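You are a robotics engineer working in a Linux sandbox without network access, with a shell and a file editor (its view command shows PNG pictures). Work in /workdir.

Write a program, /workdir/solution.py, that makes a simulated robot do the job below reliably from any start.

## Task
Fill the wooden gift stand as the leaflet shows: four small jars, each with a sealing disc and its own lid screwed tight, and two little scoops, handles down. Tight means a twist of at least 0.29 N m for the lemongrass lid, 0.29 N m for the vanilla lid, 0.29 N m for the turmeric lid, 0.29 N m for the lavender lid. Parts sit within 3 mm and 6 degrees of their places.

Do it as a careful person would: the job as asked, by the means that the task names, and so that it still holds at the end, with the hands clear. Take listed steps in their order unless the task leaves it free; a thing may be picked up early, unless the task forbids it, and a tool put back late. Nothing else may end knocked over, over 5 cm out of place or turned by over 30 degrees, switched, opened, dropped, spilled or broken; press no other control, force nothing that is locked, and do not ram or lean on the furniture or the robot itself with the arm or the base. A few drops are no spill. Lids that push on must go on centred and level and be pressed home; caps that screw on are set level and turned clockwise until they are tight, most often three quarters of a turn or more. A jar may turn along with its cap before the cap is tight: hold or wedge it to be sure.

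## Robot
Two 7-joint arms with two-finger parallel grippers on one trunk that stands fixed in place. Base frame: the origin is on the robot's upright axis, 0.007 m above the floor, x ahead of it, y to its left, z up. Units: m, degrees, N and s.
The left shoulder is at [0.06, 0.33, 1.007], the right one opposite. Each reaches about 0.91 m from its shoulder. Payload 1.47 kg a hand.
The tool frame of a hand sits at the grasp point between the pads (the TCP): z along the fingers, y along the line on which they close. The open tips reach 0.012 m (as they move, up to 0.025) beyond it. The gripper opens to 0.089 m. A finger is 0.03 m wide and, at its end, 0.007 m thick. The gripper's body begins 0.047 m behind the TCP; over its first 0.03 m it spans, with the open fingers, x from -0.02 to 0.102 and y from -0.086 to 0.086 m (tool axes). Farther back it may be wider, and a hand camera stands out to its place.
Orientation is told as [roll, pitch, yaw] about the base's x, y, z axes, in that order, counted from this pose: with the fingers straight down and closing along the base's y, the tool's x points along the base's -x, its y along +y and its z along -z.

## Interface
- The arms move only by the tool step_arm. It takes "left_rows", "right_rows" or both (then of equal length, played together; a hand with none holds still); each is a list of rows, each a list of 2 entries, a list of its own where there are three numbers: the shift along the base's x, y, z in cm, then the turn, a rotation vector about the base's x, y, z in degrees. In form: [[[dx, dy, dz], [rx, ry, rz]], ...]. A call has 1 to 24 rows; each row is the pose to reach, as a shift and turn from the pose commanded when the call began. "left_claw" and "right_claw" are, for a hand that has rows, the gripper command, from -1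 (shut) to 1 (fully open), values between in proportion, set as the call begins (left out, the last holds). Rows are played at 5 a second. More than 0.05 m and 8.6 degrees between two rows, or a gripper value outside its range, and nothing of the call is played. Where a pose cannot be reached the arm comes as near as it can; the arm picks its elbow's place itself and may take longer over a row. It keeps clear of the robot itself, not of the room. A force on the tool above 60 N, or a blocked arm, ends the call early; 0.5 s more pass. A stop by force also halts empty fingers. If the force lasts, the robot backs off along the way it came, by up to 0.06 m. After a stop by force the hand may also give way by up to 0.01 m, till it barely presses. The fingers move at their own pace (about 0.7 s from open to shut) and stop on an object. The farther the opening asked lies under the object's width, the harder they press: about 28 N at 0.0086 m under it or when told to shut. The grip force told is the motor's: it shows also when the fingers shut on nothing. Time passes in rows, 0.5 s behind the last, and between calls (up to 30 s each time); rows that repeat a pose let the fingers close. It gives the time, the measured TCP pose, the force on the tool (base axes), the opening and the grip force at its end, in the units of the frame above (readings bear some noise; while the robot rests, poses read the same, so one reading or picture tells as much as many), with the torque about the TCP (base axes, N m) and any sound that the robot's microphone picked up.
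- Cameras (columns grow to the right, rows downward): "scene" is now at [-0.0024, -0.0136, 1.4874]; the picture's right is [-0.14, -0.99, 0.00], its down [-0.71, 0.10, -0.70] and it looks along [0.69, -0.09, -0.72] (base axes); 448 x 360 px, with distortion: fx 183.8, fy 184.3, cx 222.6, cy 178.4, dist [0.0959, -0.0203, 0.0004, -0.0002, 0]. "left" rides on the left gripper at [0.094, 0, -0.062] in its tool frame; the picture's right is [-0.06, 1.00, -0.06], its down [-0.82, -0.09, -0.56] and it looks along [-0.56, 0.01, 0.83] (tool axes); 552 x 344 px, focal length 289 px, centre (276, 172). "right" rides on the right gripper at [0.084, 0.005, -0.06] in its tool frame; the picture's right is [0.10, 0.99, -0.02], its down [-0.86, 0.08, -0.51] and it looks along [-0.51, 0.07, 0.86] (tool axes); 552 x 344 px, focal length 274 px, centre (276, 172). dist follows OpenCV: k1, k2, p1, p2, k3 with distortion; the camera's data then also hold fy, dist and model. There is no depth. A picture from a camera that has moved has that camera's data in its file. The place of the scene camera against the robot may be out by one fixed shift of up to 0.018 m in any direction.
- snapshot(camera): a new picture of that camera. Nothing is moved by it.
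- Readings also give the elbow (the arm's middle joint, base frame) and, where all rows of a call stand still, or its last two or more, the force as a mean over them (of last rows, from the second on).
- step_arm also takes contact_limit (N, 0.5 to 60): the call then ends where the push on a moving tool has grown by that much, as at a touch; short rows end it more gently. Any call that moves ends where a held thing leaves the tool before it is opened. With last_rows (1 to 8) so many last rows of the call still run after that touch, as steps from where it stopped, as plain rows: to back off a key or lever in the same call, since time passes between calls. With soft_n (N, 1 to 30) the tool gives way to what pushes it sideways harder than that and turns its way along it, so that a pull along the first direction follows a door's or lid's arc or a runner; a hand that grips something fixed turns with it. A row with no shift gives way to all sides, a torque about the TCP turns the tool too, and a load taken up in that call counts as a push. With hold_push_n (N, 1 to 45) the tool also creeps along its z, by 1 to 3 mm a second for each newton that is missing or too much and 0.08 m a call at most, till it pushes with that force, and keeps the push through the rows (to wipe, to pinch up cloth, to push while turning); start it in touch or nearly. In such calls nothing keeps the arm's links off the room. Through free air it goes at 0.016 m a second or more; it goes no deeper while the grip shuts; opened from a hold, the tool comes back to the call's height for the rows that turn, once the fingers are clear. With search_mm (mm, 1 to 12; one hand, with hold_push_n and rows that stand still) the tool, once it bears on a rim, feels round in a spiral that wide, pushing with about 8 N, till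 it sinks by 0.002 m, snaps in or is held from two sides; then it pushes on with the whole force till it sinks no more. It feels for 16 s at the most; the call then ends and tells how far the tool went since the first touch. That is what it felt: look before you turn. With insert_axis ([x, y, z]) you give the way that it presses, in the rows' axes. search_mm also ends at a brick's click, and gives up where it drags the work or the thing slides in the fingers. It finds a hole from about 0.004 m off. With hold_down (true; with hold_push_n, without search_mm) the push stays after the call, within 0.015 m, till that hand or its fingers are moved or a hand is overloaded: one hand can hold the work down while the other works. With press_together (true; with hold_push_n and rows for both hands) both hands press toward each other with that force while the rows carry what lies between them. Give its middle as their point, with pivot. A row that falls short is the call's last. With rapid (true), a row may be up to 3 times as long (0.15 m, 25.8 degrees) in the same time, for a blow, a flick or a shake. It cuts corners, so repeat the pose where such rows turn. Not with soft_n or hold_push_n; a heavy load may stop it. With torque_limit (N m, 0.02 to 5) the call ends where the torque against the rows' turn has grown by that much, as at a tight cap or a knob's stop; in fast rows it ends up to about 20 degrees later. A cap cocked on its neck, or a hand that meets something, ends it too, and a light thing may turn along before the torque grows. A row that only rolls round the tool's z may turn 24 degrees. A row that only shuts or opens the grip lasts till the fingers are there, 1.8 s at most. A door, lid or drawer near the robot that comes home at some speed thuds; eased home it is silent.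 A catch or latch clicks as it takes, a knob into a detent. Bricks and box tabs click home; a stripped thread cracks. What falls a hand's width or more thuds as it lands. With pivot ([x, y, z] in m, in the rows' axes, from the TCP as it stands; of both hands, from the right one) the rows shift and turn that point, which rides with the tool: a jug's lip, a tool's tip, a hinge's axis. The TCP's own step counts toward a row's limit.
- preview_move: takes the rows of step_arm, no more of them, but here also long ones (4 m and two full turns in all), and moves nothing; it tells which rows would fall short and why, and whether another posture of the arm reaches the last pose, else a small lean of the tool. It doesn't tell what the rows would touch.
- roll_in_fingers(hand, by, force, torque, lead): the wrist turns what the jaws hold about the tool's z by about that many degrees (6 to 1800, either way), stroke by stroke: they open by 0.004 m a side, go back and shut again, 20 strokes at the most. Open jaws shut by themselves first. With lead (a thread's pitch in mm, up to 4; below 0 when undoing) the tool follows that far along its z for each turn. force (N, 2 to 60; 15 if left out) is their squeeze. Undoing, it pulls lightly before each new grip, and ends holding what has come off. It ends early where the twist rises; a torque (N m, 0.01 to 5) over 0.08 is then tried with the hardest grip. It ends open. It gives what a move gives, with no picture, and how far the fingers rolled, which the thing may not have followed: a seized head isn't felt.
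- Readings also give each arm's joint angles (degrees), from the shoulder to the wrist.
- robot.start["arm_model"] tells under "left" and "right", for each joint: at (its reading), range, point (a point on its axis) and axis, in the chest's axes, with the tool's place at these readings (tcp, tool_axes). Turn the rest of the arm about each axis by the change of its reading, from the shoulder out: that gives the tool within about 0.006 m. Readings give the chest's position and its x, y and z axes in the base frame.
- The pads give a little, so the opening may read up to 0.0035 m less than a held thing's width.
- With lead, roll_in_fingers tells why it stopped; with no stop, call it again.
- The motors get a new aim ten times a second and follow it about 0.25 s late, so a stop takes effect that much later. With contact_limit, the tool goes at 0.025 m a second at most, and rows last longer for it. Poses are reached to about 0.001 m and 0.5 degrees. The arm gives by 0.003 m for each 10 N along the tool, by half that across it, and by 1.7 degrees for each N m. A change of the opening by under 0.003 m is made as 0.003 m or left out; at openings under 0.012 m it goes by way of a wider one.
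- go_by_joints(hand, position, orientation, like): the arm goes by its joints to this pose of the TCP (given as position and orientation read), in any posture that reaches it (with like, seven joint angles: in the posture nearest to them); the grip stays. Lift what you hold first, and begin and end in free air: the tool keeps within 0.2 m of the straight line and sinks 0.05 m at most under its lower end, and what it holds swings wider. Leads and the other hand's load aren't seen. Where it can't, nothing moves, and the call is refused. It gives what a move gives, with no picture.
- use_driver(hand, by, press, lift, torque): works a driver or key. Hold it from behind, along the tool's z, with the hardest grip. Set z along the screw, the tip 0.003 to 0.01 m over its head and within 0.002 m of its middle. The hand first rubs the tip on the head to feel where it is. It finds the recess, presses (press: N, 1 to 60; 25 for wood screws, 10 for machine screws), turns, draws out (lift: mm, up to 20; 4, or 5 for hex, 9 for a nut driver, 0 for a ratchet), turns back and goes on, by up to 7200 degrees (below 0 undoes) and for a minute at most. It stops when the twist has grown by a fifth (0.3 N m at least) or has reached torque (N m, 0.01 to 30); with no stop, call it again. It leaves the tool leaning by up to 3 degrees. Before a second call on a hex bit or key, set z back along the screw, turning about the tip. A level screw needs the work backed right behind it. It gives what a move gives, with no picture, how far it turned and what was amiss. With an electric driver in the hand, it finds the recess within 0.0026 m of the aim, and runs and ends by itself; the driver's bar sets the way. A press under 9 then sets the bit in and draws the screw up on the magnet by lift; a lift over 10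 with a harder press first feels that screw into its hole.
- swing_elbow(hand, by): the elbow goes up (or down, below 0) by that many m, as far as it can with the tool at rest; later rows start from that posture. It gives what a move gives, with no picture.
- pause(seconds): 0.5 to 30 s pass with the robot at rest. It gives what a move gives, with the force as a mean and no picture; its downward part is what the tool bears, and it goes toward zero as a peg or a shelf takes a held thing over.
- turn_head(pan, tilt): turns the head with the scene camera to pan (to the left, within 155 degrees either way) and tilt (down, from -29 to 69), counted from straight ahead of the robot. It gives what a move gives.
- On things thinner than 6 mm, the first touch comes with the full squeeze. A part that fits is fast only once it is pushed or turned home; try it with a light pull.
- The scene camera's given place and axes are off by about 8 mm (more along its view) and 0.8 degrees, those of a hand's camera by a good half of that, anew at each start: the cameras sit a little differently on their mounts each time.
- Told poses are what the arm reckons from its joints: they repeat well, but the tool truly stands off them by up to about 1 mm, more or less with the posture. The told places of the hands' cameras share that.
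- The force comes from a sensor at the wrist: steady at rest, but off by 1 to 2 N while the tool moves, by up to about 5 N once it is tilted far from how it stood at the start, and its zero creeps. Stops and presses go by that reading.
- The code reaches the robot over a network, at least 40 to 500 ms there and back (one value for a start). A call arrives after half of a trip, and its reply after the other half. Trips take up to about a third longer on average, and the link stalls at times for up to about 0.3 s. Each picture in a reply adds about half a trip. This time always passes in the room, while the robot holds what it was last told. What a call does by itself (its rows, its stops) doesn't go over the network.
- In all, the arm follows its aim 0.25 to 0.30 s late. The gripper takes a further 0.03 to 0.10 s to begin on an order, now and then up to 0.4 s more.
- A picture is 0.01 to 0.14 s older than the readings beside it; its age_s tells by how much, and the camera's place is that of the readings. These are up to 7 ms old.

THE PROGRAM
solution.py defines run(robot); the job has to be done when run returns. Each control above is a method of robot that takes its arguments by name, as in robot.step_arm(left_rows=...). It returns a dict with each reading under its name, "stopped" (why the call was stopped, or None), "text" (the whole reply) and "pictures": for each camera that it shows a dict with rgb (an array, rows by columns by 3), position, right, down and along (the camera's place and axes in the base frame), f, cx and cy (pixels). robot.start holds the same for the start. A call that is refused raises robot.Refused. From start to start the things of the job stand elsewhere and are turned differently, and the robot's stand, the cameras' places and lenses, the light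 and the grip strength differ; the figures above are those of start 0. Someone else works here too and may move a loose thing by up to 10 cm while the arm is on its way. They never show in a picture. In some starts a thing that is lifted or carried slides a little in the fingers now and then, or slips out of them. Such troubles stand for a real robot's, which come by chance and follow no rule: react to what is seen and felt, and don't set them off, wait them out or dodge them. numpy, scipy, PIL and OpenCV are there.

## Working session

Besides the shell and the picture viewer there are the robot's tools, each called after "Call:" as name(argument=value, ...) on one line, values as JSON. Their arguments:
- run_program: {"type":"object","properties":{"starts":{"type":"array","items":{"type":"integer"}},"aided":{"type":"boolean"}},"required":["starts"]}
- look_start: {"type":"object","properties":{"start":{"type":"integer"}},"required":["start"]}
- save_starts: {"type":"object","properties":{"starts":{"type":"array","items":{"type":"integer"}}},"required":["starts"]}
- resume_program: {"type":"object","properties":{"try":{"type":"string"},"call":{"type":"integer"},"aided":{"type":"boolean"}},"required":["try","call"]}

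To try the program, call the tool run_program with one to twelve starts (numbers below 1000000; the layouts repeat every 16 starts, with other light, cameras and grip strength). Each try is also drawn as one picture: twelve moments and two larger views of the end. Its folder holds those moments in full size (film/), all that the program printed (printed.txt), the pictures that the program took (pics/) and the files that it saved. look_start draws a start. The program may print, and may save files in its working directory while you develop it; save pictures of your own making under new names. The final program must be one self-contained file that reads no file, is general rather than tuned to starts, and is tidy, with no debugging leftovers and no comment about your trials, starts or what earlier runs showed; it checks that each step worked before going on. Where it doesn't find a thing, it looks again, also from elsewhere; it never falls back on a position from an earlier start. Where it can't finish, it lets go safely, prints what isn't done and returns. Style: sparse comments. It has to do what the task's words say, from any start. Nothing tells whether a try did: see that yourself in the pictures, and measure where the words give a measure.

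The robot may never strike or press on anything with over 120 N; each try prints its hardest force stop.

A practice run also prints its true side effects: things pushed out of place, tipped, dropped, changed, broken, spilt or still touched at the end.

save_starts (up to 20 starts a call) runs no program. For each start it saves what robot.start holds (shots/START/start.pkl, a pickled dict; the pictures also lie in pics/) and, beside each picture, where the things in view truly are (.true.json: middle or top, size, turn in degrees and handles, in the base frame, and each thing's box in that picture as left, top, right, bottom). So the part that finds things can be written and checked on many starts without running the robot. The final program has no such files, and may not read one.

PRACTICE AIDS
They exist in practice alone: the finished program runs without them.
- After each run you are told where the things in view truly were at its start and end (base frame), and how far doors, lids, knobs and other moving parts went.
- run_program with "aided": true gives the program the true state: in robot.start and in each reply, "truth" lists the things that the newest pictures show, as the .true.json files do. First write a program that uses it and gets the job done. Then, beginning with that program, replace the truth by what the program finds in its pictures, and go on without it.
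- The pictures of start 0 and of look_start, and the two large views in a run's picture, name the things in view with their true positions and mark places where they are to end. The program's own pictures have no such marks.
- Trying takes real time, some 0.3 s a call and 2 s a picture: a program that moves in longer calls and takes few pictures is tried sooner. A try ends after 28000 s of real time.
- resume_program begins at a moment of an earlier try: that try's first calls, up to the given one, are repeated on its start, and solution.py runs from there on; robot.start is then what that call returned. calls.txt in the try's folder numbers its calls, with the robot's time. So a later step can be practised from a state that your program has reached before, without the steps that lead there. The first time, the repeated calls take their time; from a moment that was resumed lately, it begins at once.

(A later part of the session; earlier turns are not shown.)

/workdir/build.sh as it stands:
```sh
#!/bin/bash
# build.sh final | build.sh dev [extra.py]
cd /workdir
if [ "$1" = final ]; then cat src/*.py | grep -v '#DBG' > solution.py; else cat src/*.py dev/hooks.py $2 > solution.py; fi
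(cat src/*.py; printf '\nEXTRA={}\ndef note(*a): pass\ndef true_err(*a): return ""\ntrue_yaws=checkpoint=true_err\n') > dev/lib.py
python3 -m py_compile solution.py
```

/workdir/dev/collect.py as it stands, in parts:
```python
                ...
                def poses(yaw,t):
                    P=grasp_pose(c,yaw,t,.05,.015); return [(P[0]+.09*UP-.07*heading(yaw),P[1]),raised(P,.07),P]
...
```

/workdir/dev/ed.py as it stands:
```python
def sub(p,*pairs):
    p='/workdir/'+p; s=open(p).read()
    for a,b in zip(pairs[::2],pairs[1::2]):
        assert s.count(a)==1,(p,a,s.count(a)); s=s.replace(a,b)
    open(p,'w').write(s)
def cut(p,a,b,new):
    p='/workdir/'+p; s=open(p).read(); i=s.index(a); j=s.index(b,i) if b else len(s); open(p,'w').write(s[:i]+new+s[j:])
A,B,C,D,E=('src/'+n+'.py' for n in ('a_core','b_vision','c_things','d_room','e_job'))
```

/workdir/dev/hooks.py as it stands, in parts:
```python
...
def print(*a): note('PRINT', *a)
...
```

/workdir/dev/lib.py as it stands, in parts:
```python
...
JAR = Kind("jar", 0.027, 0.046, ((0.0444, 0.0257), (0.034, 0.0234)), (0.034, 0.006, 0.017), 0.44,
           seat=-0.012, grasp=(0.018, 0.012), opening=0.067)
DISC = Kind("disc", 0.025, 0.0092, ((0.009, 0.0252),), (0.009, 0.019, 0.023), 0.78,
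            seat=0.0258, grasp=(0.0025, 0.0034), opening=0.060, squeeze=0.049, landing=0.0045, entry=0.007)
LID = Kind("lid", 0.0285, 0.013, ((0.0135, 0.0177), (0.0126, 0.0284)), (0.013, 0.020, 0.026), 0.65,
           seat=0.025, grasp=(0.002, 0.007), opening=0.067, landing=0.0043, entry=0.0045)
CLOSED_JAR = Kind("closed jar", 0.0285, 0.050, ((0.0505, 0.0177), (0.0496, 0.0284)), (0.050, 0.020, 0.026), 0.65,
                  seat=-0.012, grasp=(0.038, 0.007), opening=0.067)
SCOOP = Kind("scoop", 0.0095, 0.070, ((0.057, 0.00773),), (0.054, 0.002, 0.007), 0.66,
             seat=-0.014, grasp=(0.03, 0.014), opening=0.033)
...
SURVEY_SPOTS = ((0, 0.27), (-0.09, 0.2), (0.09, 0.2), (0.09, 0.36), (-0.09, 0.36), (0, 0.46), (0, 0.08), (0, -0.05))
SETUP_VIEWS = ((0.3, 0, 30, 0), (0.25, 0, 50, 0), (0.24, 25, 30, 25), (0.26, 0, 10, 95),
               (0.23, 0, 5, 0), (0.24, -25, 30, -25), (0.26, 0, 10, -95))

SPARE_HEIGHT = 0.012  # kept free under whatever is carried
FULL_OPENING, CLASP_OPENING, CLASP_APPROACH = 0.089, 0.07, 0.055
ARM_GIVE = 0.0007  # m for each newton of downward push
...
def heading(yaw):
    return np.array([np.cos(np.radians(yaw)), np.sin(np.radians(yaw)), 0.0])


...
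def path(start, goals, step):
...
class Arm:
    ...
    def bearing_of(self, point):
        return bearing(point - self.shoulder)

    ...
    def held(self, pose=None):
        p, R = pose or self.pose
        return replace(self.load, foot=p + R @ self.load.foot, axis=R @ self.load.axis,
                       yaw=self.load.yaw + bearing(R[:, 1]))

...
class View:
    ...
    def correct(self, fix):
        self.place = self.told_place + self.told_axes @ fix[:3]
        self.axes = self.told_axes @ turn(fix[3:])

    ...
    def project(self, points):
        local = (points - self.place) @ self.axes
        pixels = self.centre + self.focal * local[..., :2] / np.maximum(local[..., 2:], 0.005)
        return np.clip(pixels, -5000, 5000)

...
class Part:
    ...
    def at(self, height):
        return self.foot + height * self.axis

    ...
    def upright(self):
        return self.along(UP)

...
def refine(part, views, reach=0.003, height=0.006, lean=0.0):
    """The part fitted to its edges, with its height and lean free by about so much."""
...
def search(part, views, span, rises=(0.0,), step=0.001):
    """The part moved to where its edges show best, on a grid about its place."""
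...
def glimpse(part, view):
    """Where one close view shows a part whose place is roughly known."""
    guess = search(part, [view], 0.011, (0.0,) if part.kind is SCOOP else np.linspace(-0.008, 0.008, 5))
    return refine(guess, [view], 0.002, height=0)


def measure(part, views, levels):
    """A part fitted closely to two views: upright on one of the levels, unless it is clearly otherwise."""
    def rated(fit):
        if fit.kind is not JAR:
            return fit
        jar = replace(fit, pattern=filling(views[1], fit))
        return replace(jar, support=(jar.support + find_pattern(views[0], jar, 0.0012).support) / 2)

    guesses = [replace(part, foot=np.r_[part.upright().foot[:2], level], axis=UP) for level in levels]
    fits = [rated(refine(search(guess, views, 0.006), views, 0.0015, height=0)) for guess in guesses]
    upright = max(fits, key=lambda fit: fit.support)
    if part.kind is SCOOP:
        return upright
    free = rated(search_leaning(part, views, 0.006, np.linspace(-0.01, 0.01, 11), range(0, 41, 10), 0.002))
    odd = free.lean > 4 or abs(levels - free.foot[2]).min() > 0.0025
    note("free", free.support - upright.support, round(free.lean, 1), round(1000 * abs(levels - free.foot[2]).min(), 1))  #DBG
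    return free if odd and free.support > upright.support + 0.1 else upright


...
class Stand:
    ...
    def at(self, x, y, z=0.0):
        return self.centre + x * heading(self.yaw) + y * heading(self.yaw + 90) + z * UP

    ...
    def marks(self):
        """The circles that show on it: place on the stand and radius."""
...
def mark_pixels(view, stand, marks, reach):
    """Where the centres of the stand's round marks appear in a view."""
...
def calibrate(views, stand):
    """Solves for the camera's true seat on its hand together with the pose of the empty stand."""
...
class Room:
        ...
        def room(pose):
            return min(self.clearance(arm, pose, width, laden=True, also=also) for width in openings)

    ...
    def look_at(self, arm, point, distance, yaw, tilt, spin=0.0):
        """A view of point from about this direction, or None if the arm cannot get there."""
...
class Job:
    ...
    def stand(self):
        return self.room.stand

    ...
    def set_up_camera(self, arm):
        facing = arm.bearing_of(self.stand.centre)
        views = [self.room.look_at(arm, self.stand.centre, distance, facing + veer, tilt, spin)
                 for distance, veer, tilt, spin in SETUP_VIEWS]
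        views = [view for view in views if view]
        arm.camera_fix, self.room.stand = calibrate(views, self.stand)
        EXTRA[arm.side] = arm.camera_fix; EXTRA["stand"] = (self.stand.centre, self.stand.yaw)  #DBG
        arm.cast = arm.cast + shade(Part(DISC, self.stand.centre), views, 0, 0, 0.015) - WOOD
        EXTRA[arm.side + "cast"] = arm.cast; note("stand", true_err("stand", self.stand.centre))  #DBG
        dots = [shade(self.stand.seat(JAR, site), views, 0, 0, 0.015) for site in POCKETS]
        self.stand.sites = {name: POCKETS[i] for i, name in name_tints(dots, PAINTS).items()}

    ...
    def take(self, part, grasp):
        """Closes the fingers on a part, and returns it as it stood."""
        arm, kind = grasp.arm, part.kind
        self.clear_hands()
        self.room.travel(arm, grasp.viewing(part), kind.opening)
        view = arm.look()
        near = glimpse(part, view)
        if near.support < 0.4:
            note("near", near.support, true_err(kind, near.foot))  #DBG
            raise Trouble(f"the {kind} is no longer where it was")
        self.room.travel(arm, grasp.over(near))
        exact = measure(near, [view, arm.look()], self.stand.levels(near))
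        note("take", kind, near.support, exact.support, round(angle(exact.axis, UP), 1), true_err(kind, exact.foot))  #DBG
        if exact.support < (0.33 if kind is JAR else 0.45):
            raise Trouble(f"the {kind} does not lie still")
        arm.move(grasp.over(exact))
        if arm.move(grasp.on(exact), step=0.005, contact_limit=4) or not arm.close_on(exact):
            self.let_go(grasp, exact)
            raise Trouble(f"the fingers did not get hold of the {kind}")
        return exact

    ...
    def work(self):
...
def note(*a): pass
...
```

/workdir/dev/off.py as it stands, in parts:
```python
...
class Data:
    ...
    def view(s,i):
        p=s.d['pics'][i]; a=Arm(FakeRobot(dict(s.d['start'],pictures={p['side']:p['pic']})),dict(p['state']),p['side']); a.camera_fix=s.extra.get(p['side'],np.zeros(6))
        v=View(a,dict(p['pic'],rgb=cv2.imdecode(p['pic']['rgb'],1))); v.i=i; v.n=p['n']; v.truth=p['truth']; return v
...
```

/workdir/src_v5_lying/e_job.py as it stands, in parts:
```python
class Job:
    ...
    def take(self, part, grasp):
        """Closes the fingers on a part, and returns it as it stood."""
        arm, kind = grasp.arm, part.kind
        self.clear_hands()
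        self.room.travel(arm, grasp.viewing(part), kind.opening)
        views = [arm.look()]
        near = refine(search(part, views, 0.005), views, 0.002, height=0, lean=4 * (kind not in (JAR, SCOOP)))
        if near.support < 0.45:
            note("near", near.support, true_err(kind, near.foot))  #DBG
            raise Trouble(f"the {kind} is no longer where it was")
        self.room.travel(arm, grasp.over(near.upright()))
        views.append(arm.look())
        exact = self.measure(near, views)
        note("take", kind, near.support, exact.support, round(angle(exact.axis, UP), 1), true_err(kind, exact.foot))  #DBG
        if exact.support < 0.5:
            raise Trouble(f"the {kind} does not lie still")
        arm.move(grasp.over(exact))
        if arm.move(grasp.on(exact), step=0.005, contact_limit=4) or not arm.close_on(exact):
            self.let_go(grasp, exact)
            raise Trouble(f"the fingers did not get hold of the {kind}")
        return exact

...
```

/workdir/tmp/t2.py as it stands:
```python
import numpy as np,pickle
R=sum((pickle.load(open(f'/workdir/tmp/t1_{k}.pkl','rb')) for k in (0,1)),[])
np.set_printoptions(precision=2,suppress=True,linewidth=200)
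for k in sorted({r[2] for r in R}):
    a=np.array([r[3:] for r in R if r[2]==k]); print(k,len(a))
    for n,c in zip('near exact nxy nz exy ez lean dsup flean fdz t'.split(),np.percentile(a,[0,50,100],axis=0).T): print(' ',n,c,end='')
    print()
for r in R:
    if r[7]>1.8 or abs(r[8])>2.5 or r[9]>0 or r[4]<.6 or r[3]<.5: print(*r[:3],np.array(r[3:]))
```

```bash
cd /workdir && python3 - <<'E'
import sys; sys.path.insert(0,'dev')
from ed import *
cut(C,"    guess = search(part, [view], 0.011","\n\ndef measure",'''    guess = search(part, [view], 0.011, np.linspace(-0.008, 0.008, 5))
    return refine(guess, [view], 0.002, lean=4 * (part.kind not in (JAR, SCOOP)))
''')
sub(C,"    return free if odd and free.support > upright.support + 0.1 else upright\n","""    if odd and free.support > upright.support + 0.1:
        return free
    return replace(upright, support=max(upright.support, free.support))
""")
E
./build.sh dev; grep -E "^\[(11|12|13)[0-9]\]" runs/023_start21/log.txt | cut -c1-150; cat tmp/c3.py; cat > tmp/c4.py <<'E'
import sys; sys.path.insert(0,'/workdir/dev')
from off import *
lib.note=lambda *a: print(*a) if a[0]=='calib' else None
for r in sys.argv[1:]:
    D=Data(r)
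    for side in ('right','left'):
        idx=[i for i,p in enumerate(D.d['pics'][:15]) if p['side']==side and i>0][:7]; vs=[D.view(i) for i in idx]
        for v in vs: v.correct(np.zeros(6))
        print(side,[(x['centre'],x['yaw']) for v in (vs[0],vs[-1]) for x in v.truth if x['name']=='gift stand'],D.stand.centre,D.stand.yaw)
        fix,st=calibrate(vs,D.stand)
        for v in vs:
            f=mark_pixels(v,st,st.marks(),.003); e=np.array([v.project(st.at(*m))-p for _,m,p in f]); print('  ',len(f),np.round(e.mean(0),2),np.round(e.std(0),2),round(D.d['pics'][v.i]['pic'].get('age_s',0),2),end=';')
        print()
E
python3 tmp/c4.py runs/025_start32
```

```text
[110] follow 0.8369 [-0.3 -0.  -1. ]
[110] load jar ERR [ 0.4 -0.3  0.7] t0 lave
[113] follow 0.6626 [ 0.4 -0.5  0. ]
[113] load jar ERR [-0.3 -0.4 -0.2] t0 lave
[113] track 0.9819 [-0.5  0.3  0. ] 0.0000 ERR [-1.1 -0.4 -0. ] t0 gift
[115] follow 0.6481 [ 0.2 -0.7  0. ]
[115] load jar ERR [0.1 0.1 0.8] t0 lave
[117] lower 0.0000 0.3000 ERR [ 0.  -0.1  0.3] t0 lave
[123] track 0.9668 [ 0.2 -0.   0. ] -0.0000 ERR [-0.9 -0.4 -0. ] t0 gift
[123] examine 0.8076 0.7639 0.6764 0.5174 11
[123] inspect jar 0.7639 [-0.3 -0.9 -0.2] 0.0000 ERR [ 0.1 -0.4 -0.2] t0 lave
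[123] == vanilla jar
[123] plan jar vanilla left 20 10 -40 0.0000 1.3000 clear 13.1000
[128] take jar 0.5764 0.4826 0.0000 ERR [ 31.9 -94.6  -0. ] t0 vani
[128] TROUBLE vanilla jar the jar does not lie still
[128] PRINT vanilla jar: the jar does not lie still
[128] == vanilla jar
[131] spot_stand 0.8126
[131] refound 0.9857 ERR [-0.8 -0.1 -0. ] t0 gift
[137] survey disc  0.9857 ERR [-1.1 -0.1 -0.3] t0 seal
[137] survey disc  0.9852 ERR [-1.9 -0.3 -0.5] t0 seal
[137] survey disc  0.9848 ERR [-0.5 -0.6  0.3] t0 seal
[137] survey disc  0.9421 ERR [ 0.3 -0.3  0.3] t0 seal
[137] survey lid vanilla 0.9830 ERR [0.2 0.8 0.1] t0 vani
[137] survey lid turmeric 0.9781 ERR [-0.6  0.5  0. ] t0 turm
[137] survey lid lemongrass 0.9486 ERR [-1.4 -0.3 -0.4] t0 lemo
[137] survey lid lavender 0.9188 ERR [-1.3  0.5  0.2] t0 lave
import sys,re,time; sys.path.insert(0,'/workdir/dev')
from off import *
rng=np.random.default_rng(int(sys.argv[1])); runs=sorted(glob.glob('/workdir/runs/02[35]_*'))[int(sys.argv[1])::2]
log=[]; lib.note=lambda *a: log.append(a)
for r in runs:
    D=Data(r); ns=[int(x) for x in re.findall(r'\[(\d+)\] calib',open(r+'/log.txt').read())]
    T=[x for x in D.truth if 'stand' in x['name']][0]; out=''
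    for k in range(2):
        err=k*rng.normal(size=6)*[.004,.004,.006,.6,.6,.6]; t=time.time()
        def V(i):
            v=D.view(i); v.correct(err); v.told_place,v.told_axes=v.place,v.axes; return v
        g=Stand(np.array([.6,-.02,.918+k*rng.uniform(-.008,.008)]),-90.)
        st=spot_stand(V(0),g,0.36,np.arange(-90,90,2),WORKTOP_RISES[1::2],0.55); s=log[-1][1]
        views=[V(i) for i,p in enumerate(D.d['pics']) if i and p['n']<=ns[0]]
        try: fix,m=calibrate(views,st); out+=f" | {s:.2f} dz{1000*(st.centre[2]-T['foot_top_z'][1]):.0f} n{log[-1][1]} {log[-1][3]:.2f} {np.round(1000*(m.centre-[*T['centre'][:2],T['foot_top_z'][1]]),1)}"
        except Trouble as e: out+=f' | FAIL {e}'
    print(r[-7:],out,round(time.time()-t),flush=True)
right [([0.559, -0.079, 0.902], -101.0), ([0.559, -0.079, 0.902], -101.0)] [ 0.5593 -0.0798  0.9098] -102.29890272741527
calib 70 [-0.0049  0.0042 -0.0001 -0.1495 -0.1574 -0.2774  0.0002  0.0014  0.0009  1.199 ] 0.10590471533774348
   10 [0.07 0.03] [0.08 0.11] 0.01;   10 [-0.1  -0.04] [0.05 0.08] 0.02;   10 [ 0.07 -0.14] [0.08 0.05] 0.04;   10 [-0.07  0.12] [0.1  0.14] 0.05;   10 [-0.11 -0.05] [0.03 0.12] 0.04;   10 [0.21 0.13] [0.08 0.06] 0.03;   10 [-0.04 -0.06] [0.06 0.1 ] 0.04;
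left [([0.559, -0.079, 0.902], -101.0), ([0.559, -0.079, 0.902], -101.0)] [ 0.5593 -0.0798  0.9098] -102.29890272741527
calib 68 [-0.002  -0.0042 -0.0039 -0.2419  0.5159  0.5709  0.     -0.     -0.      0.0053] 0.23828289781943113
   10 [0.24 0.03] [0.05 0.08] 0.04;   10 [-0.47 -0.08] [0.11 0.22] 0.03;   10 [-0.33 -0.11] [0.19 0.12] 0.03;   9 [0.28 0.34] [0.33 0.27] 0.04;   10 [0.26 0.05] [0.18 0.09] 0.03;   10 [-0.2   0.21] [0.1 0.1] 0.03;   10 [ 0.19 -0.62] [0.21 0.25] 0.01;
```

```bash
cd /workdir && for r in runs/02[0345]_*; do grep calib $r/log.txt | sed -n 2p | tr -d '[]' | awk '{printf "%s/%s ", $(NF-1), $NF}'; done; python3 - <<'E'
import sys; sys.path.insert(0,'dev')
from ed import *
cut(A,"SETUP_VIEWS =","\nSPARE_HEIGHT",'''SETUP_VIEWS = ((0.11, 0.28, 0, 30, 0), (-0.11, 0.28, 0, 30, 0), (0, 0.25, 0, 50, 0), (0, 0.24, 25, 30, 25),
               (0, 0.26, 0, 10, 95), (0, 0.23, 0, 5, 0), (0, 0.24, -25, 30, -25), (0, 0.26, 0, 10, -95))
''')
sub(E,'''        facing = arm.bearing_of(self.stand.centre)
        views = [self.room.look_at(arm, self.stand.centre, distance, facing + veer, tilt, spin)
                 for distance, veer, tilt, spin in SETUP_VIEWS]
''','''        centre, facing = self.stand.centre, arm.bearing_of(self.stand.centre)
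        views = [self.room.look_at(arm, centre + aside * heading(facing + 90), distance, facing + veer, tilt, spin)
                 for aside, distance, veer, tilt, spin in SETUP_VIEWS]
''',"if exact.support < (0.33 if kind is JAR else 0.45):","if exact.support < 0.5:")
E
./build.sh dev;  for k in 0 1; do OMP_NUM_THREADS=1 python3 tmp/t1.py $k '023_*' '025_*' & done; wait; python3 tmp/t2.py | cut -c1-150
```

```text
0.6274/0.0860 0.1222/0.0810 0.189/0.1295 -0.4636/0.1527 -1.3784/0.0839 0.4473/0.1049 0.6116/0.0958 -0.2849/0.1195 0.0277/0.1093 -0.1255/0.0863 -0.3828/0.1005 -0.2514/0.0894 -0.3248/0.1003 -0.1981/0.0678 -0.5937/0.1160 -0.1985/0.0684 0.2656/0.0697 -0.0871/0.0762 -0.3979/0.1180 -0.4422/0.0746 -1.1912/0.2340 0.0835/0.0811 -0.022/0.0847 -2.5728/0.6551 -0.1584/0.0782 -0.107/0.1354 0.377/0.1040 0.0061/0.0750 0.2643/0.2055 -0.03/0.0661 -0.046/0.0815 -0.1033/0.1209 closed jar 45
  near [0.88 0.97 1.  ]  exact [0.75 0.95 1.  ]  nxy [0.1  0.83 2.36]  nz [-1.79 -0.44  0.85]  exy [0.07 0.55 1.36]  ez [-0.96 -0.03  0.65]  lean [0. 
disc 74
  near [1. 1. 1.]  exact [0.79 1.   1.  ]  nxy [0.02 0.66 1.76]  nz [-2.   -0.29  0.98]  exy [0.17 0.64 1.74]  ez [-1.01 -0.08  0.98]  lean [0. 0. 0.]
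jar 93
  near [0.56 0.88 1.  ]  exact [0.28 0.78 0.87]  nxy [0.14 0.72 1.98]  nz [-4.69 -0.89  1.23]  exy [0.13 0.66 1.8 ]  ez [-1.33 -0.11  0.65]  lean [0. 
lid 67
  near [0.72 0.99 1.  ]  exact [0.68 0.94 1.  ]  nxy [0.05 0.81 2.93]  nz [-2.59 -0.26  9.  ]  exy [0.16 0.7  2.64]  ez [-1.01 -0.37  8.62]  lean [ 0.
scoop 43
  near [0.62 0.96 1.  ]  exact [0.66 0.94 1.  ]  nxy [0.04 0.77 2.28]  nz [-11.51   0.46   5.78]  exy [0.01 0.71 2.27]  ez [-9.23 -0.05  0.65]  lean [
023_start21 128 jar [ 0.74  0.28  0.56 -0.07  0.61 -0.03  0.    0.   11.1   2.1   1.05]
023_start29 257 lid [ 0.98  0.94  1.94  9.    1.83  8.62 13.07  0.39 13.1   1.6   0.94]
025_start32 330 scoop [ 1.    0.72  1.33 -7.75  1.3  -9.23  0.    0.    0.    0.    0.51]
025_start34 149 lid [ 0.96  0.89  2.79  0.29  1.88 -0.86  0.    0.    0.    0.8   1.02]
025_start40 113 scoop [ 1.    0.98  2.28  1.12  2.27 -1.33  0.    0.    0.    0.    0.53]
023_start26 260 lid [1.   0.94 2.52 5.52 2.08 4.96 9.24 0.45 9.2  2.7  0.98]
025_start41 212 lid [ 0.99  0.95  2.93  7.52  2.64  6.79 10.23  0.47 10.2   2.4   1.06]grep: runs/024_start16/log.txt: No such file or directory
grep: runs/024_start22/log.txt: No such file or directory
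```

```bash
cd /workdir && cat > dev/slips.py <<'E'

def dev_run(robot):
    rng = np.random.default_rng(int(1e6 * robot.start["pictures"]["left"]["f"]) % 99991)
    kinds = [(JAR,), (JAR, DISC), (JAR, LID), (DISC, LID), (JAR, CLOSED_JAR)][rng.integers(5)]
    left = {kind: rng.uniform(0, 0.2 if kind is CLOSED_JAR else 1.5) for kind in kinds}
    step = Arm.step

    def slipping(arm, poses, opening, options):
        kind = arm.load and arm.load.kind
        if kind in left and opening is None:
            way = np.cumsum(np.linalg.norm(np.diff([arm.aim[0]] + [p for p, _ in poses], axis=0), axis=1))
            if way[-1] > left[kind] and "contact_limit" not in options and "torque_limit" not in options:
                step(arm, poses[:int(np.argmax(way > left.pop(kind))) + 1], None, dict(options))
                note("DROP", kind, np.round(1000 * (arm.held().foot - job.stand.centre)))
                step(arm, [arm.aim] * 2, 2 * kind.radius + 0.008, {}); step(arm, [arm.aim] * 2, kind.squeeze, {})
                return "a held thing has left the tool"
            left[kind] -= way[-1]
        return step(arm, poses, opening, options)
    Arm.step = slipping
    job = Job(robot); job.work()
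E
./build.sh dev dev/slips.py
```

```text
(no output)
```

Call:
run_program(starts=[32,35,40,49,50,52,53,55,58,60,61,63], aided=true)

```text
start 32: the program ran to its end; ended at 1177 s after 661 calls; force stops 0; side effects: none; picture: runs/026_start32/film.png
truly, at the start (base frame, m): gift stand middle [0.559, -0.079, 0.902], turned -101.0 degrees; small lemongrass jar middle [0.653, 0.252, 0.924], turned 29.0 degrees; sealing disc middle [0.529, -0.284, 0.905], turned -179.0 degrees; small vanilla jar middle [0.597, 0.147, 0.924], turned -115.0 degrees; sealing disc middle [0.529, -0.352, 0.905], turned -179.0 degrees; small turmeric jar middle [0.522, 0.179, 0.924], turned -84.0 degrees; sealing disc middle [0.53, -0.42, 0.905], turned -179.0 degrees; small lavender jar middle [0.53, 0.281, 0.924], turned 40.0 degrees; sealing disc middle [0.531, -0.489, 0.905], turned -179.0 degrees; little wooden scoop middle [0.497, 0.116, 0.936], turned -65.0 degrees; little wooden scoop middle [0.653, 0.08, 0.928], turned -167.0 degrees; lemongrass lid middle [0.622, -0.344, 0.907], turned 14.0 degrees; vanilla lid middle [0.633, -0.416, 0.907], turned 44.0 degrees; turmeric lid middle [0.596, -0.497, 0.907], turned 14.0 degrees; lavender lid middle [0.595, -0.279, 0.907], turned -58.0 degrees; jar board middle [0.556, 0.188, 0.901], turned -103.0 degrees
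truly, at the end (base frame, m): gift stand middle [0.561, -0.078, 0.902], turned -101.0 degrees; small lemongrass jar middle [0.611, -0.046, 0.922], turned -88.0 degrees; small vanilla jar middle [0.595, -0.128, 0.922], turned 167.0 degrees; small turmeric jar middle [0.528, -0.028, 0.922], turned -133.0 degrees; small lavender jar middle [0.511, -0.112, 0.922], turned -146.0 degrees; little wooden scoop middle [0.581, 0.025, 0.932], turned -75.0 degrees; little wooden scoop middle [0.541, -0.182, 0.932], turned 163.0 degrees; lemongrass lid middle [0.611, -0.046, 0.942], turned 48.0 degrees; vanilla lid middle [0.595, -0.128, 0.942], turned 39.0 degrees; turmeric lid middle [0.528, -0.028, 0.942], turned 36.0 degrees; lavender lid middle [0.511, -0.112, 0.942], turned -54.0 degrees; jar leaflet middle [0.583, 0.53, 1.025], turned -92.0 degrees; lid board middle [0.571, -0.386, 0.897], turned -89.0 degrees; jar board middle [0.556, 0.188, 0.901], turned -103.0 degrees
truly, parts that move: tare key slides from 0 (shut) to 2 (open) mm: -0 at the start, -0 to -0 on the way, -0 at the end

start 35: the program ran to its end; ended at 1725 s after 767 calls; force stops 0; side effects: none; picture: runs/026_start35/film.png
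truly, at the start (base frame, m): gift stand middle [0.652, 0.076, 0.9], turned -87.0 degrees; small lemongrass jar middle [0.718, 0.336, 0.922], turned 19.0 degrees; sealing disc middle [0.595, -0.131, 0.903], turned -176.0 degrees; small vanilla jar middle [0.602, 0.322, 0.922], turned -45.0 degrees; sealing disc middle [0.599, -0.201, 0.903], turned -176.0 degrees; small turmeric jar middle [0.75, 0.407, 0.922], turned 142.0 degrees; sealing disc middle [0.604, -0.272, 0.903], turned -176.0 degrees; small lavender jar middle [0.637, 0.404, 0.922], turned 108.0 degrees; sealing disc middle [0.609, -0.342, 0.903], turned -176.0 degrees; little wooden scoop middle [0.688, 0.239, 0.934], turned -86.0 degrees; little wooden scoop middle [0.761, 0.253, 0.926], turned 82.0 degrees; lemongrass lid middle [0.673, -0.125, 0.905], turned -169.0 degrees; vanilla lid middle [0.7, -0.339, 0.905], turned -100.0 degrees; turmeric lid middle [0.69, -0.268, 0.905], turned -96.0 degrees; lavender lid middle [0.671, -0.195, 0.905], turned -79.0 degrees; jar leaflet middle [0.681, 0.677, 1.023], turned -93.0 degrees
truly, at the end (base frame, m): gift stand middle [0.653, 0.076, 0.9], turned -87.0 degrees; small lemongrass jar middle [0.614, 0.032, 0.92], turned -65.0 degrees; small vanilla jar middle [0.694, 0.121, 0.92], turned -124.0 degrees; small turmeric jar middle [0.608, 0.117, 0.92], turned 46.0 degrees; small lavender jar middle [0.699, 0.036, 0.92], turned 19.0 degrees; little wooden scoop middle [0.658, -0.028, 0.93], turned -106.0 degrees; little wooden scoop middle [0.647, 0.181, 0.93], turned 73.0 degrees; lemongrass lid middle [0.694, 0.121, 0.94], turned -150.0 degrees; vanilla lid middle [0.699, 0.036, 0.94], turned -108.0 degrees; turmeric lid middle [0.608, 0.117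, 0.94], turned -44.0 degrees; lavender lid middle [0.614, 0.032, 0.94], turned -80.0 degrees; jar board middle [0.662, 0.346, 0.899], turned -96.0 degrees
truly, parts that move: power key slides from 0 (shut) to 2 (open) mm: -0 at the start, -0 to -0 on the way, -0 at the end

start 40: the program ran to its end; ended at 1544 s after 735 calls; force stops 0; side effects: none; picture: runs/026_start40/film.png
truly, at the start (base frame, m): gift stand middle [0.55, 0.069, 0.902], turned -86.0 degrees; small lemongrass jar middle [0.597, 0.394, 0.924], turned -119.0 degrees; sealing disc middle [0.494, -0.111, 0.905], turned -179.0 degrees; small vanilla jar middle [0.491, 0.306, 0.924], turned 138.0 degrees; sealing disc middle [0.495, -0.177, 0.905], turned -179.0 degrees; small turmeric jar middle [0.571, 0.311, 0.924], turned -149.0 degrees; sealing disc middle [0.496, -0.243, 0.905], turned -179.0 degrees; small lavender jar middle [0.524, 0.397, 0.924], turned -115.0 degrees; sealing disc middle [0.498, -0.309, 0.905], turned -179.0 degrees; little wooden scoop middle [0.508, 0.226, 0.936], turned -133.0 degrees; little wooden scoop middle [0.438, 0.253, 0.928], turned 125.0 degrees; lemongrass lid middle [0.575, -0.255, 0.907], turned -80.0 degrees; vanilla lid middle [0.584, -0.103, 0.907], turned -152.0 degrees; turmeric lid middle [0.563, -0.328, 0.907], turned -116.0 degrees; lavender lid middle [0.578, -0.186, 0.907], turned 139.0 degrees; lid board middle [0.535, -0.209, 0.897], turned -89.0 degrees
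truly, at the end (base frame, m): gift stand middle [0.553, 0.071, 0.902], turned -86.0 degrees; small lemongrass jar middle [0.592, 0.117, 0.922], turned -169.0 degrees; small vanilla jar middle [0.598, 0.031, 0.922], turned 61.0 degrees; small turmeric jar middle [0.507, 0.11, 0.922], turned 126.0 degrees; small lavender jar middle [0.514, 0.025, 0.922], turned 137.0 degrees; little wooden scoop middle [0.561, -0.033, 0.932], turned -154.0 degrees; little wooden scoop middle [0.546, 0.176, 0.932], turned 115.0 degrees; lemongrass lid middle [0.592, 0.117, 0.942], turned -137.0 degrees; vanilla lid middle [0.598, 0.031, 0.942], turned -168.0 degrees; turmeric lid middle [0.507, 0.11, 0.942], turned -152.0 degrees; lavender lid middle [0.514, 0.025, 0.942], turned 98.0 degrees; jar board middle [0.558, 0.327, 0.901], turned -86.0 degrees; jar leaflet middle [0.524, 0.67, 1.025], turned -88.0 degrees; lid board middle [0.535, -0.209, 0.897], turned -89.0 degrees
truly, parts that move: power key slides from 0 (shut) to 2 (open) mm: -0 at the start, -0 to -0 on the way, -0 at the end

start 49: the program ran to its end; ended at 1290 s after 627 calls; force stops 0; side effects: none; picture: runs/026_start49/film.png
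truly, at the start (base frame, m): gift stand middle [0.578, -0.015, 0.904], turned -89.0 degrees; small lemongrass jar middle [0.525, 0.297, 0.926], turned 99.0 degrees; sealing disc middle [0.51, -0.236, 0.907], turned -166.0 degrees; small vanilla jar middle [0.6, 0.32, 0.926], turned -64.0 degrees; sealing disc middle [0.528, -0.309, 0.907], turned -166.0 degrees; small turmeric jar middle [0.479, 0.232, 0.926], turned -94.0 degrees; sealing disc middle [0.547, -0.383, 0.907], turned -166.0 degrees; small lavender jar middle [0.577, 0.211, 0.926], turned 103.0 degrees; sealing disc middle [0.566, -0.456, 0.907], turned -166.0 degrees; little wooden scoop middle [0.495, 0.168, 0.938], turned 117.0 degrees; little wooden scoop middle [0.599, 0.151, 0.938], turned 133.0 degrees; lemongrass lid middle [0.579, -0.207, 0.909], turned 110.0 degrees; vanilla lid middle [0.646, -0.43, 0.909], turned -60.0 degrees; turmeric lid middle [0.619, -0.364, 0.909], turned 110.0 degrees; lavender lid middle [0.609, -0.278, 0.909], turned 52.0 degrees; jar board middle [0.554, 0.232, 0.903], turned -88.0 degrees
truly, at the end (base frame, m): gift stand middle [0.578, -0.014, 0.904], turned -89.0 degrees; small lemongrass jar middle [0.621, 0.028, 0.924], turned 20.0 degrees; small vanilla jar middle [0.622, -0.056, 0.924], turned -98.0 degrees; small turmeric jar middle [0.536, 0.028, 0.924], turned -172.0 degrees; small lavender jar middle [0.538, -0.057, 0.924], turned 51.0 degrees; little wooden scoop middle [0.576, 0.09, 0.934], turned 107.0 degrees; little wooden scoop middle [0.58, -0.12, 0.934], turned 113.0 degrees; lemongrass lid middle [0.621, 0.028, 0.944], turned 138.0 degrees; vanilla lid middle [0.622, -0.056, 0.944], turned -52.0 degrees; turmeric lid middle [0.536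, 0.028, 0.944], turned 154.0 degrees; lavender lid middle [0.538, -0.057, 0.944], turned 53.0 degrees; jar leaflet middle [0.585, 0.572, 1.027], turned -88.0 degrees; lid board middle [0.574, -0.337, 0.899], turned -76.0 degrees; jar board middle [0.554, 0.232, 0.903], turned -88.0 degrees
truly, parts that move: power key slides from 0 (shut) to 2 (open) mm: -0 at the start, -0 to -0 on the way, -0 at the end

start 50: the program ran to its end; ended at 1736 s after 857 calls; force stops 0; side effects: none; picture: runs/026_start50/film.png
truly, at the start (base frame, m): gift stand middle [0.581, -0.164, 0.905], turned -97.0 degrees; small lemongrass jar middle [0.531, 0.15, 0.927], turned -144.0 degrees; sealing disc middle [0.524, -0.35, 0.909], turned 160.0 degrees; small vanilla jar middle [0.518, 0.054, 0.927], turned 129.0 degrees; sealing disc middle [0.499, -0.418, 0.909], turned 160.0 degrees; small turmeric jar middle [0.651, 0.159, 0.927], turned -92.0 degrees; sealing disc middle [0.475, -0.485, 0.909], turned 160.0 degrees; small lavender jar middle [0.603, 0.081, 0.927], turned 175.0 degrees; sealing disc middle [0.451, -0.552, 0.909], turned 160.0 degrees; little wooden scoop middle [0.587, -0.012, 0.939], turned 2.0 degrees; little wooden scoop middle [0.62, -0.013, 0.939], turned -109.0 degrees; lemongrass lid middle [0.554, -0.504, 0.911], turned 13.0 degrees; vanilla lid middle [0.516, -0.576, 0.911], turned 65.0 degrees; turmeric lid middle [0.597, -0.448, 0.911], turned 167.0 degrees; lavender lid middle [0.597, -0.373, 0.911], turned 138.0 degrees; jar leaflet middle [0.634, 0.447, 1.028], turned -97.0 degrees
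truly, at the end (base frame, m): gift stand middle [0.583, -0.164, 0.905], turned -97.0 degrees; small lemongrass jar middle [0.631, -0.127, 0.925], turned 150.0 degrees; small vanilla jar middle [0.621, -0.212, 0.925], turned 24.0 degrees; small turmeric jar middle [0.637, 0.126, 0.931], turned -29.0 degrees; small lavender jar middle [0.536, -0.201, 0.925], turned 52.0 degrees; sealing disc middle [0.451, -0.552, 0.909], turned 160.0 degrees; little wooden scoop middle [0.571, -0.269, 0.935], turned 22.0 degrees; little wooden scoop middle [0.595, -0.059, 0.935], turned -109.0 degrees; lemongrass lid middle [0.631, -0.127, 0.945], turned -33.0 degrees; vanilla lid middle [0.621, -0.212, 0.945], turned 65.0 degrees; turmeric lid middle [0.597, -0.448, 0.911], turned 167.0 degrees; lavender lid middle [0.536, -0.201, 0.945], turned 168.0 degrees; jar leaflet middle [0.635, 0.446, 1.028], turned -97.0 degrees; lid board middle [0.527, -0.466, 0.9], turned -110.0 degrees

start 52: the program ran to its end; ended at 1416 s after 763 calls; force stops 0; side effects: none; picture: runs/026_start52/film.png
truly, at the start (base frame, m): gift stand middle [0.677, 0.101, 0.901], turned -88.0 degrees; small lemongrass jar middle [0.632, 0.417, 0.923], turned 175.0 degrees; sealing disc middle [0.607, -0.094, 0.905], turned -170.0 degrees; small vanilla jar middle [0.585, 0.331, 0.923], turned 77.0 degrees; sealing disc middle [0.618, -0.159, 0.905], turned -170.0 degrees; small turmeric jar middle [0.711, 0.432, 0.923], turned 9.0 degrees; sealing disc middle [0.629, -0.224, 0.905], turned -170.0 degrees; small lavender jar middle [0.677, 0.352, 0.923], turned -170.0 degrees; sealing disc middle [0.64, -0.29, 0.905], turned -170.0 degrees; little wooden scoop middle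 [0.555, 0.246, 0.927], turned 49.0 degrees; little wooden scoop middle [0.694, 0.268, 0.935], turned -96.0 degrees; lemongrass lid middle [0.681, -0.081, 0.906], turned 3.0 degrees; vanilla lid middle [0.702, -0.219, 0.906], turned -152.0 degrees; turmeric lid middle [0.731, -0.285, 0.906], turned 57.0 degrees; lavender lid middle [0.692, -0.147, 0.906], turned 136.0 degrees; jar leaflet middle [0.624, 0.695, 1.025], turned -87.0 degrees
truly, at the end (base frame, m): gift stand middle [0.678, 0.101, 0.901], turned -88.0 degrees; small lemongrass jar middle [0.719, 0.145, 0.921], turned -12.0 degrees; small vanilla jar middle [0.721, 0.059, 0.921], turned -11.0 degrees; small turmeric jar middle [0.634, 0.141, 0.921], turned -61.0 degrees; small lavender jar middle [0.637, 0.057, 0.921], turned 110.0 degrees; little wooden scoop middle [0.675, 0.206, 0.931], turned 41.0 degrees; little wooden scoop middle [0.681, -0.005, 0.931], turned -116.0 degrees; lemongrass lid middle [0.719, 0.145, 0.942], turned 25.0 degrees; vanilla lid middle [0.721, 0.059, 0.942], turned -139.0 degrees; turmeric lid middle [0.634, 0.141, 0.942], turned 91.0 degrees; lavender lid middle [0.637, 0.057, 0.942], turned 162.0 degrees; jar board middle [0.656, 0.353, 0.9], turned -93.0 degrees
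truly, parts that move: tare key slides from 0 (shut) to 2 (open) mm: -0 at the start, -0 to -0 on the way, -0 at the end; power key slides from 0 (shut) to 2 (open) mm: -0 at the start, -0 to -0 on the way, -0 at the end

start 53: the program ran to its end; ended at 3685 s after 1889 calls; force stops 0; side effects: batch jar lavender on the floor; batch lid turmeric is still touched; picture: runs/026_start53/film.png
truly, at the start (base frame, m): gift stand middle [0.624, -0.044, 0.907], turned -88.0 degrees; small lemongrass jar middle [0.558, 0.178, 0.929], turned -117.0 degrees; sealing disc middle [0.59, -0.224, 0.911], turned -177.0 degrees; small vanilla jar middle [0.675, 0.177, 0.929], turned 140.0 degrees; sealing disc middle [0.594, -0.298, 0.911], turned -177.0 degrees; small turmeric jar middle [0.693, 0.273, 0.929], turned 68.0 degrees; sealing disc middle [0.598, -0.371, 0.911], turned -177.0 degrees; small lavender jar middle [0.597, 0.269, 0.929], turned 81.0 degrees; sealing disc middle [0.602, -0.445, 0.911], turned -177.0 degrees; little wooden scoop middle [0.618, 0.117, 0.941], turned 38.0 degrees; little wooden scoop middle [0.601, 0.209, 0.941], turned -125.0 degrees; lemongrass lid middle [0.657, -0.215, 0.912], turned -87.0 degrees; vanilla lid middle [0.707, -0.444, 0.912], turned -100.0 degrees; turmeric lid middle [0.668, -0.38, 0.912], turned -97.0 degrees; lavender lid middle [0.677, -0.301, 0.912], turned 121.0 degrees; jar board middle [0.635, 0.213, 0.906], turned -92.0 degrees
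truly, at the end (base frame, m): gift stand middle [0.634, -0.053, 0.907], turned -90.0 degrees; small lemongrass jar middle [0.675, -0.01, 0.927], turned -139.0 degrees; sealing disc middle [0.591, -0.011, 0.946], turned -92.0 degrees; small vanilla jar middle [0.677, -0.095, 0.927], turned 141.0 degrees; sealing disc middle [0.676, -0.01, 0.946], turned 164.0 degrees; small turmeric jar middle [0.59, -0.011, 0.927], turned -136.0 degrees; small lavender jar middle [0.509, -0.395, 0.021], turned -109.0 degrees; sealing disc middle [0.677, -0.095, 0.947], turned -161.0 degrees; lemongrass lid middle [0.657, -0.215, 0.912], turned -87.0 degrees; vanilla lid middle [0.59, -0.097, 0.919], turned -122.0 degrees; turmeric lid middle [0.662, -0.088, 1.036], turned -30.0 degrees; lavender lid middle [0.509, -0.395, 0.046], turned 142.0 degrees; lid board middle [0.635, -0.333, 0.902], turned -87.0 degrees; jar board middle [0.635, 0.213, 0.906], turned -92.0 degrees; mixing bowl middle [0.995, -0.14, 0.96], turned -37.0 degrees; shea butter tub lid middle [0.883, -0.369, 0.96], turned -132.0 degrees
truly, parts that move: power key slides from 0 (shut) to 2 (open) mm: -0 at the start, -0 to -0 on the way, -0 at the end; tare key slides from 0 (shut) to 2 (open) mm: -0 at the start, -0 to -0 on the way, -0 at the end

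start 55: the program ran to its end; ended at 1256 s after 693 calls; force stops 0; side effects: none; picture: runs/026_start55/film.png
truly, at the start (base frame, m): gift stand middle [0.601, -0.16, 0.912], turned -87.0 degrees; small lemongrass jar middle [0.694, 0.086, 0.934], turned -41.0 degrees; sealing disc middle [0.589, -0.342, 0.916], turned 171.0 degrees; small vanilla jar middle [0.595, 0.158, 0.934], turned 178.0 degrees; sealing disc middle [0.579, -0.408, 0.916], turned 171.0 degrees; small turmeric jar middle [0.689, 0.156, 0.934], turned 14.0 degrees; sealing disc middle [0.569, -0.474, 0.916], turned 171.0 degrees; small lavender jar middle [0.56, 0.096, 0.934], turned -20.0 degrees; sealing disc middle [0.559, -0.54, 0.916], turned 171.0 degrees; little wooden scoop middle [0.534, 0.0, 0.938], turned 168.0 degrees; little wooden scoop middle [0.668, -0.003, 0.946], turned 160.0 degrees; lemongrass lid middle [0.661, -0.351, 0.918], turned -50.0 degrees; vanilla lid middle [0.663, -0.568, 0.918], turned -82.0 degrees; turmeric lid middle [0.649, -0.5, 0.918], turned -161.0 degrees; lavender lid middle [0.677, -0.421, 0.918], turned 173.0 degrees; jar leaflet middle [0.661, 0.439, 1.036], turned -96.0 degrees
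truly, at the end (base frame, m): gift stand middle [0.602, -0.161, 0.912], turned -87.0 degrees; small lemongrass jar middle [0.642, -0.117, 0.932], turned -108.0 degrees; small vanilla jar middle [0.646, -0.202, 0.932], turned 78.0 degrees; small turmeric jar middle [0.557, -0.119, 0.932], turned -117.0 degrees; small lavender jar middle [0.56, -0.206, 0.932], turned -149.0 degrees; little wooden scoop middle [0.597, -0.055, 0.942], turned 168.0 degrees; little wooden scoop middle [0.606, -0.266, 0.942], turned 130.0 degrees; lemongrass lid middle [0.642, -0.117, 0.953], turned -16.0 degrees; vanilla lid middle [0.646, -0.202, 0.953], turned -79.0 degrees; turmeric lid middle [0.557, -0.119, 0.953], turned -129.0 degrees; lavender lid middle [0.56, -0.206, 0.953], turned 168.0 degrees; jar leaflet middle [0.661, 0.439, 1.036], turned -96.0 degrees; lid board middle [0.616, -0.448, 0.907], turned -99.0 degrees
truly, parts that move: power key slides from 0 (shut) to 2 (open) mm: -0 at the start, -0 to -0 on the way, -0 at the end

start 58: the program ran to its end; ended at 1112 s after 642 calls; force stops 0; side effects: none; picture: runs/026_start58/film.png
truly, at the start (base frame, m): gift stand middle [0.667, -0.141, 0.906], turned -95.0 degrees; small lemongrass jar middle [0.604, 0.134, 0.928], turned -151.0 degrees; sealing disc middle [0.585, -0.31, 0.91], turned 173.0 degrees; small vanilla jar middle [0.611, 0.214, 0.928], turned -157.0 degrees; sealing disc middle [0.577, -0.374, 0.91], turned 173.0 degrees; small turmeric jar middle [0.715, 0.106, 0.928], turned 103.0 degrees; sealing disc middle [0.568, -0.439, 0.91], turned 173.0 degrees; small lavender jar middle [0.731, 0.186, 0.928], turned -41.0 degrees; sealing disc middle [0.56, -0.503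, 0.91], turned 173.0 degrees; little wooden scoop middle [0.645, 0.039, 0.94], turned 114.0 degrees; little wooden scoop middle [0.708, 0.047, 0.94], turned -98.0 degrees; lemongrass lid middle [0.655, -0.385, 0.912], turned -21.0 degrees; vanilla lid middle [0.653, -0.314, 0.912], turned -122.0 degrees; turmeric lid middle [0.68, -0.558, 0.908], turned 44.0 degrees; lavender lid middle [0.642, -0.467, 0.912], turned -50.0 degrees; jar board middle [0.679, 0.135, 0.905], turned -98.0 degrees
truly, at the end (base frame, m): gift stand middle [0.669, -0.142, 0.906], turned -95.0 degrees; small lemongrass jar middle [0.715, -0.104, 0.926], turned -169.0 degrees; small vanilla jar middle [0.707, -0.187, 0.926], turned 122.0 degrees; small turmeric jar middle [0.63, -0.096, 0.926], turned 75.0 degrees; sealing disc middle [0.606, -0.427, 0.91], turned -14.0 degrees; small lavender jar middle [0.623, -0.18, 0.926], turned -121.0 degrees; sealing disc middle [0.56, -0.503, 0.91], turned 173.0 degrees; little wooden scoop middle [0.66, -0.247, 0.937], turned 133.0 degrees; little wooden scoop middle [0.679, -0.038, 0.937], turned -119.0 degrees; lemongrass lid middle [0.715, -0.104, 0.947], turned -96.0 degrees; vanilla lid middle [0.654, -0.315, 0.912], turned -122.0 degrees; turmeric lid middle [0.63, -0.096, 0.947], turned 57.0 degrees; lavender lid middle [0.642, -0.467, 0.912], turned -50.0 degrees; lid board middle [0.611, -0.412, 0.901], turned -97.0 degrees; jar leaflet middle [0.707, 0.472, 1.03], turned -96.0 degrees
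truly, parts that move: power key slides from 0 (shut) to 2 (open) mm: -0 at the start, -0 to -0 on the way, -0 at the end

start 60: the program ran to its end; ended at 1219 s after 668 calls; force stops 0; side effects: none; picture: runs/026_start60/film.png
truly, at the start (base frame, m): gift stand middle [0.687, 0.054, 0.903], turned -92.0 degrees; small lemongrass jar middle [0.737, 0.284, 0.925], turned -27.0 degrees; sealing disc middle [0.663, -0.134, 0.907], turned 171.0 degrees; small vanilla jar middle [0.597, 0.394, 0.922], turned 104.0 degrees; sealing disc middle [0.652, -0.206, 0.907], turned 171.0 degrees; small turmeric jar middle [0.731, 0.369, 0.925], turned 8.0 degrees; sealing disc middle [0.64, -0.279, 0.907], turned 171.0 degrees; small lavender jar middle [0.615, 0.3, 0.925], turned 115.0 degrees; sealing disc middle [0.629, -0.351, 0.907], turned 171.0 degrees; little wooden scoop middle [0.624, 0.241, 0.937], turned 70.0 degrees; little wooden scoop middle [0.674, 0.336, 0.937], turned 137.0 degrees; lemongrass lid middle [0.696, -0.366, 0.909], turned -115.0 degrees; vanilla lid middle [0.729, -0.285, 0.909], turned 142.0 degrees; turmeric lid middle [0.751, -0.146, 0.909], turned 14.0 degrees; lavender lid middle [0.716, -0.216, 0.909], turned -42.0 degrees; jar leaflet middle [0.701, 0.666, 1.027], turned -91.0 degrees
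truly, at the end (base frame, m): gift stand middle [0.688, 0.054, 0.903], turned -92.0 degrees; small lemongrass jar middle [0.731, 0.094, 0.923], turned -57.0 degrees; small vanilla jar middle [0.729, 0.01, 0.923], turned 7.0 degrees; small turmeric jar middle [0.646, 0.097, 0.923], turned -87.0 degrees; small lavender jar middle [0.645, 0.013, 0.923], turned 60.0 degrees; little wooden scoop middle [0.685, -0.052, 0.933], turned 50.0 degrees; little wooden scoop middle [0.691, 0.159, 0.933], turned 107.0 degrees; lemongrass lid middle [0.731, 0.094, 0.944], turned -148.0 degrees; vanilla lid middle [0.729, 0.01, 0.944], turned 148.0 degrees; turmeric lid middle [0.646, 0.097, 0.944], turned -11.0 degrees; lavender lid middle [0.645, 0.013, 0.944], turned -96.0 degrees
truly, parts that move: power key slides from 0 (shut) to 2 (open) mm: -0 at the start, -0 to -0 on the way, -0 at the end

start 61: the program ran to its end; ended at 1461 s after 759 calls; force stops 0; side effects: none; picture: runs/026_start61/film.png
truly, at the start (base frame, m): gift stand middle [0.534, -0.079, 0.902], turned -93.0 degrees; small lemongrass jar middle [0.504, 0.155, 0.924], turned -128.0 degrees; sealing disc middle [0.532, -0.272, 0.906], turned 176.0 degrees; small vanilla jar middle [0.582, 0.169, 0.924], turned -100.0 degrees; sealing disc middle [0.527, -0.345, 0.906], turned 176.0 degrees; small turmeric jar middle [0.495, 0.252, 0.924], turned -88.0 degrees; sealing disc middle [0.522, -0.418, 0.906], turned 176.0 degrees; small lavender jar middle [0.594, 0.244, 0.924], turned -53.0 degrees; sealing disc middle [0.517, -0.491, 0.906], turned 176.0 degrees; little wooden scoop middle [0.504, 0.098, 0.936], turned 156.0 degrees; little wooden scoop middle [0.585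, 0.119, 0.936], turned -106.0 degrees; lemongrass lid middle [0.621, -0.349, 0.908], turned 35.0 degrees; vanilla lid middle [0.611, -0.262, 0.908], turned 41.0 degrees; turmeric lid middle [0.631, -0.521, 0.906], turned 25.0 degrees; lavender lid middle [0.599, -0.415, 0.908], turned -102.0 degrees; jar board middle [0.546, 0.18, 0.901], turned -90.0 degrees
truly, at the end (base frame, m): gift stand middle [0.535, -0.079, 0.902], turned -93.0 degrees; small lemongrass jar middle [0.58, -0.039, 0.922], turned -176.0 degrees; small vanilla jar middle [0.576, -0.123, 0.922], turned -115.0 degrees; small turmeric jar middle [0.495, -0.034, 0.922], turned 114.0 degrees; small lavender jar middle [0.491, -0.119, 0.922], turned -159.0 degrees; sealing disc middle [0.528, -0.374, 0.906], turned -106.0 degrees; little wooden scoop middle [0.531, -0.184, 0.932], turned 147.0 degrees; little wooden scoop middle [0.541, 0.026, 0.932], turned -115.0 degrees; lemongrass lid middle [0.58, -0.039, 0.943], turned 49.0 degrees; vanilla lid middle [0.612, -0.262, 0.908], turned 41.0 degrees; turmeric lid middle [0.495, -0.034, 0.943], turned 79.0 degrees; lavender lid middle [0.491, -0.119, 0.943], turned -84.0 degrees; jar leaflet middle [0.518, 0.517, 1.026], turned -90.0 degrees; lid board middle [0.567, -0.385, 0.897], turned -94.0 degrees; jar board middle [0.546, 0.18, 0.901], turned -90.0 degrees
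truly, parts that move: power key slides from 0 (shut) to 2 (open) mm: -0 at the start, -0 to -0 on the way, -0 at the end

start 63: the program ran to its end; ended at 1357 s after 702 calls; force stops 0; side effects: none; picture: runs/026_start63/film.png
truly, at the start (base frame, m): gift stand middle [0.574, -0.1, 0.915], turned -89.0 degrees; small lemongrass jar middle [0.502, 0.225, 0.937], turned 133.0 degrees; sealing disc middle [0.521, -0.297, 0.919], turned -167.0 degrees; small vanilla jar middle [0.515, 0.117, 0.937], turned 5.0 degrees; sealing disc middle [0.537, -0.368, 0.919], turned -167.0 degrees; small turmeric jar middle [0.584, 0.162, 0.937], turned -88.0 degrees; sealing disc middle [0.553, -0.438, 0.919], turned -167.0 degrees; small lavender jar middle [0.606, 0.249, 0.937], turned -131.0 degrees; sealing disc middle [0.569, -0.509, 0.919], turned -167.0 degrees; little wooden scoop middle [0.552, 0.061, 0.949], turned 107.0 degrees; little wooden scoop middle [0.62, 0.063, 0.949], turned 172.0 degrees; lemongrass lid middle [0.631, -0.421, 0.921], turned -77.0 degrees; vanilla lid middle [0.615, -0.35, 0.921], turned -73.0 degrees; turmeric lid middle [0.584, -0.276, 0.921], turned -60.0 degrees; lavender lid middle [0.664, -0.518, 0.921], turned -49.0 degrees; jar board middle [0.561, 0.163, 0.914], turned -87.0 degrees
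truly, at the end (base frame, m): gift stand middle [0.574, -0.1, 0.915], turned -89.0 degrees; small lemongrass jar middle [0.616, -0.057, 0.935], turned -4.0 degrees; small vanilla jar middle [0.617, -0.142, 0.935], turned -49.0 degrees; small turmeric jar middle [0.53, -0.059, 0.935], turned -178.0 degrees; small lavender jar middle [0.532, -0.144, 0.935], turned 133.0 degrees; little wooden scoop middle [0.576, -0.205, 0.945], turned 97.0 degrees; little wooden scoop middle [0.573, 0.005, 0.945], turned 172.0 degrees; lemongrass lid middle [0.616, -0.057, 0.956], turned -44.0 degrees; vanilla lid middle [0.617, -0.142, 0.956], turned -87.0 degrees; turmeric lid middle [0.53, -0.059, 0.956], turned -34.0 degrees; lavender lid middle [0.532, -0.144, 0.956], turned -34.0 degrees; jar leaflet middle [0.583, 0.508, 1.039], turned -89.0 degrees; lid board middle [0.584, -0.394, 0.91], turned -77.0 degrees; jar board middle [0.561, 0.163, 0.914], turned -87.0 degrees
```

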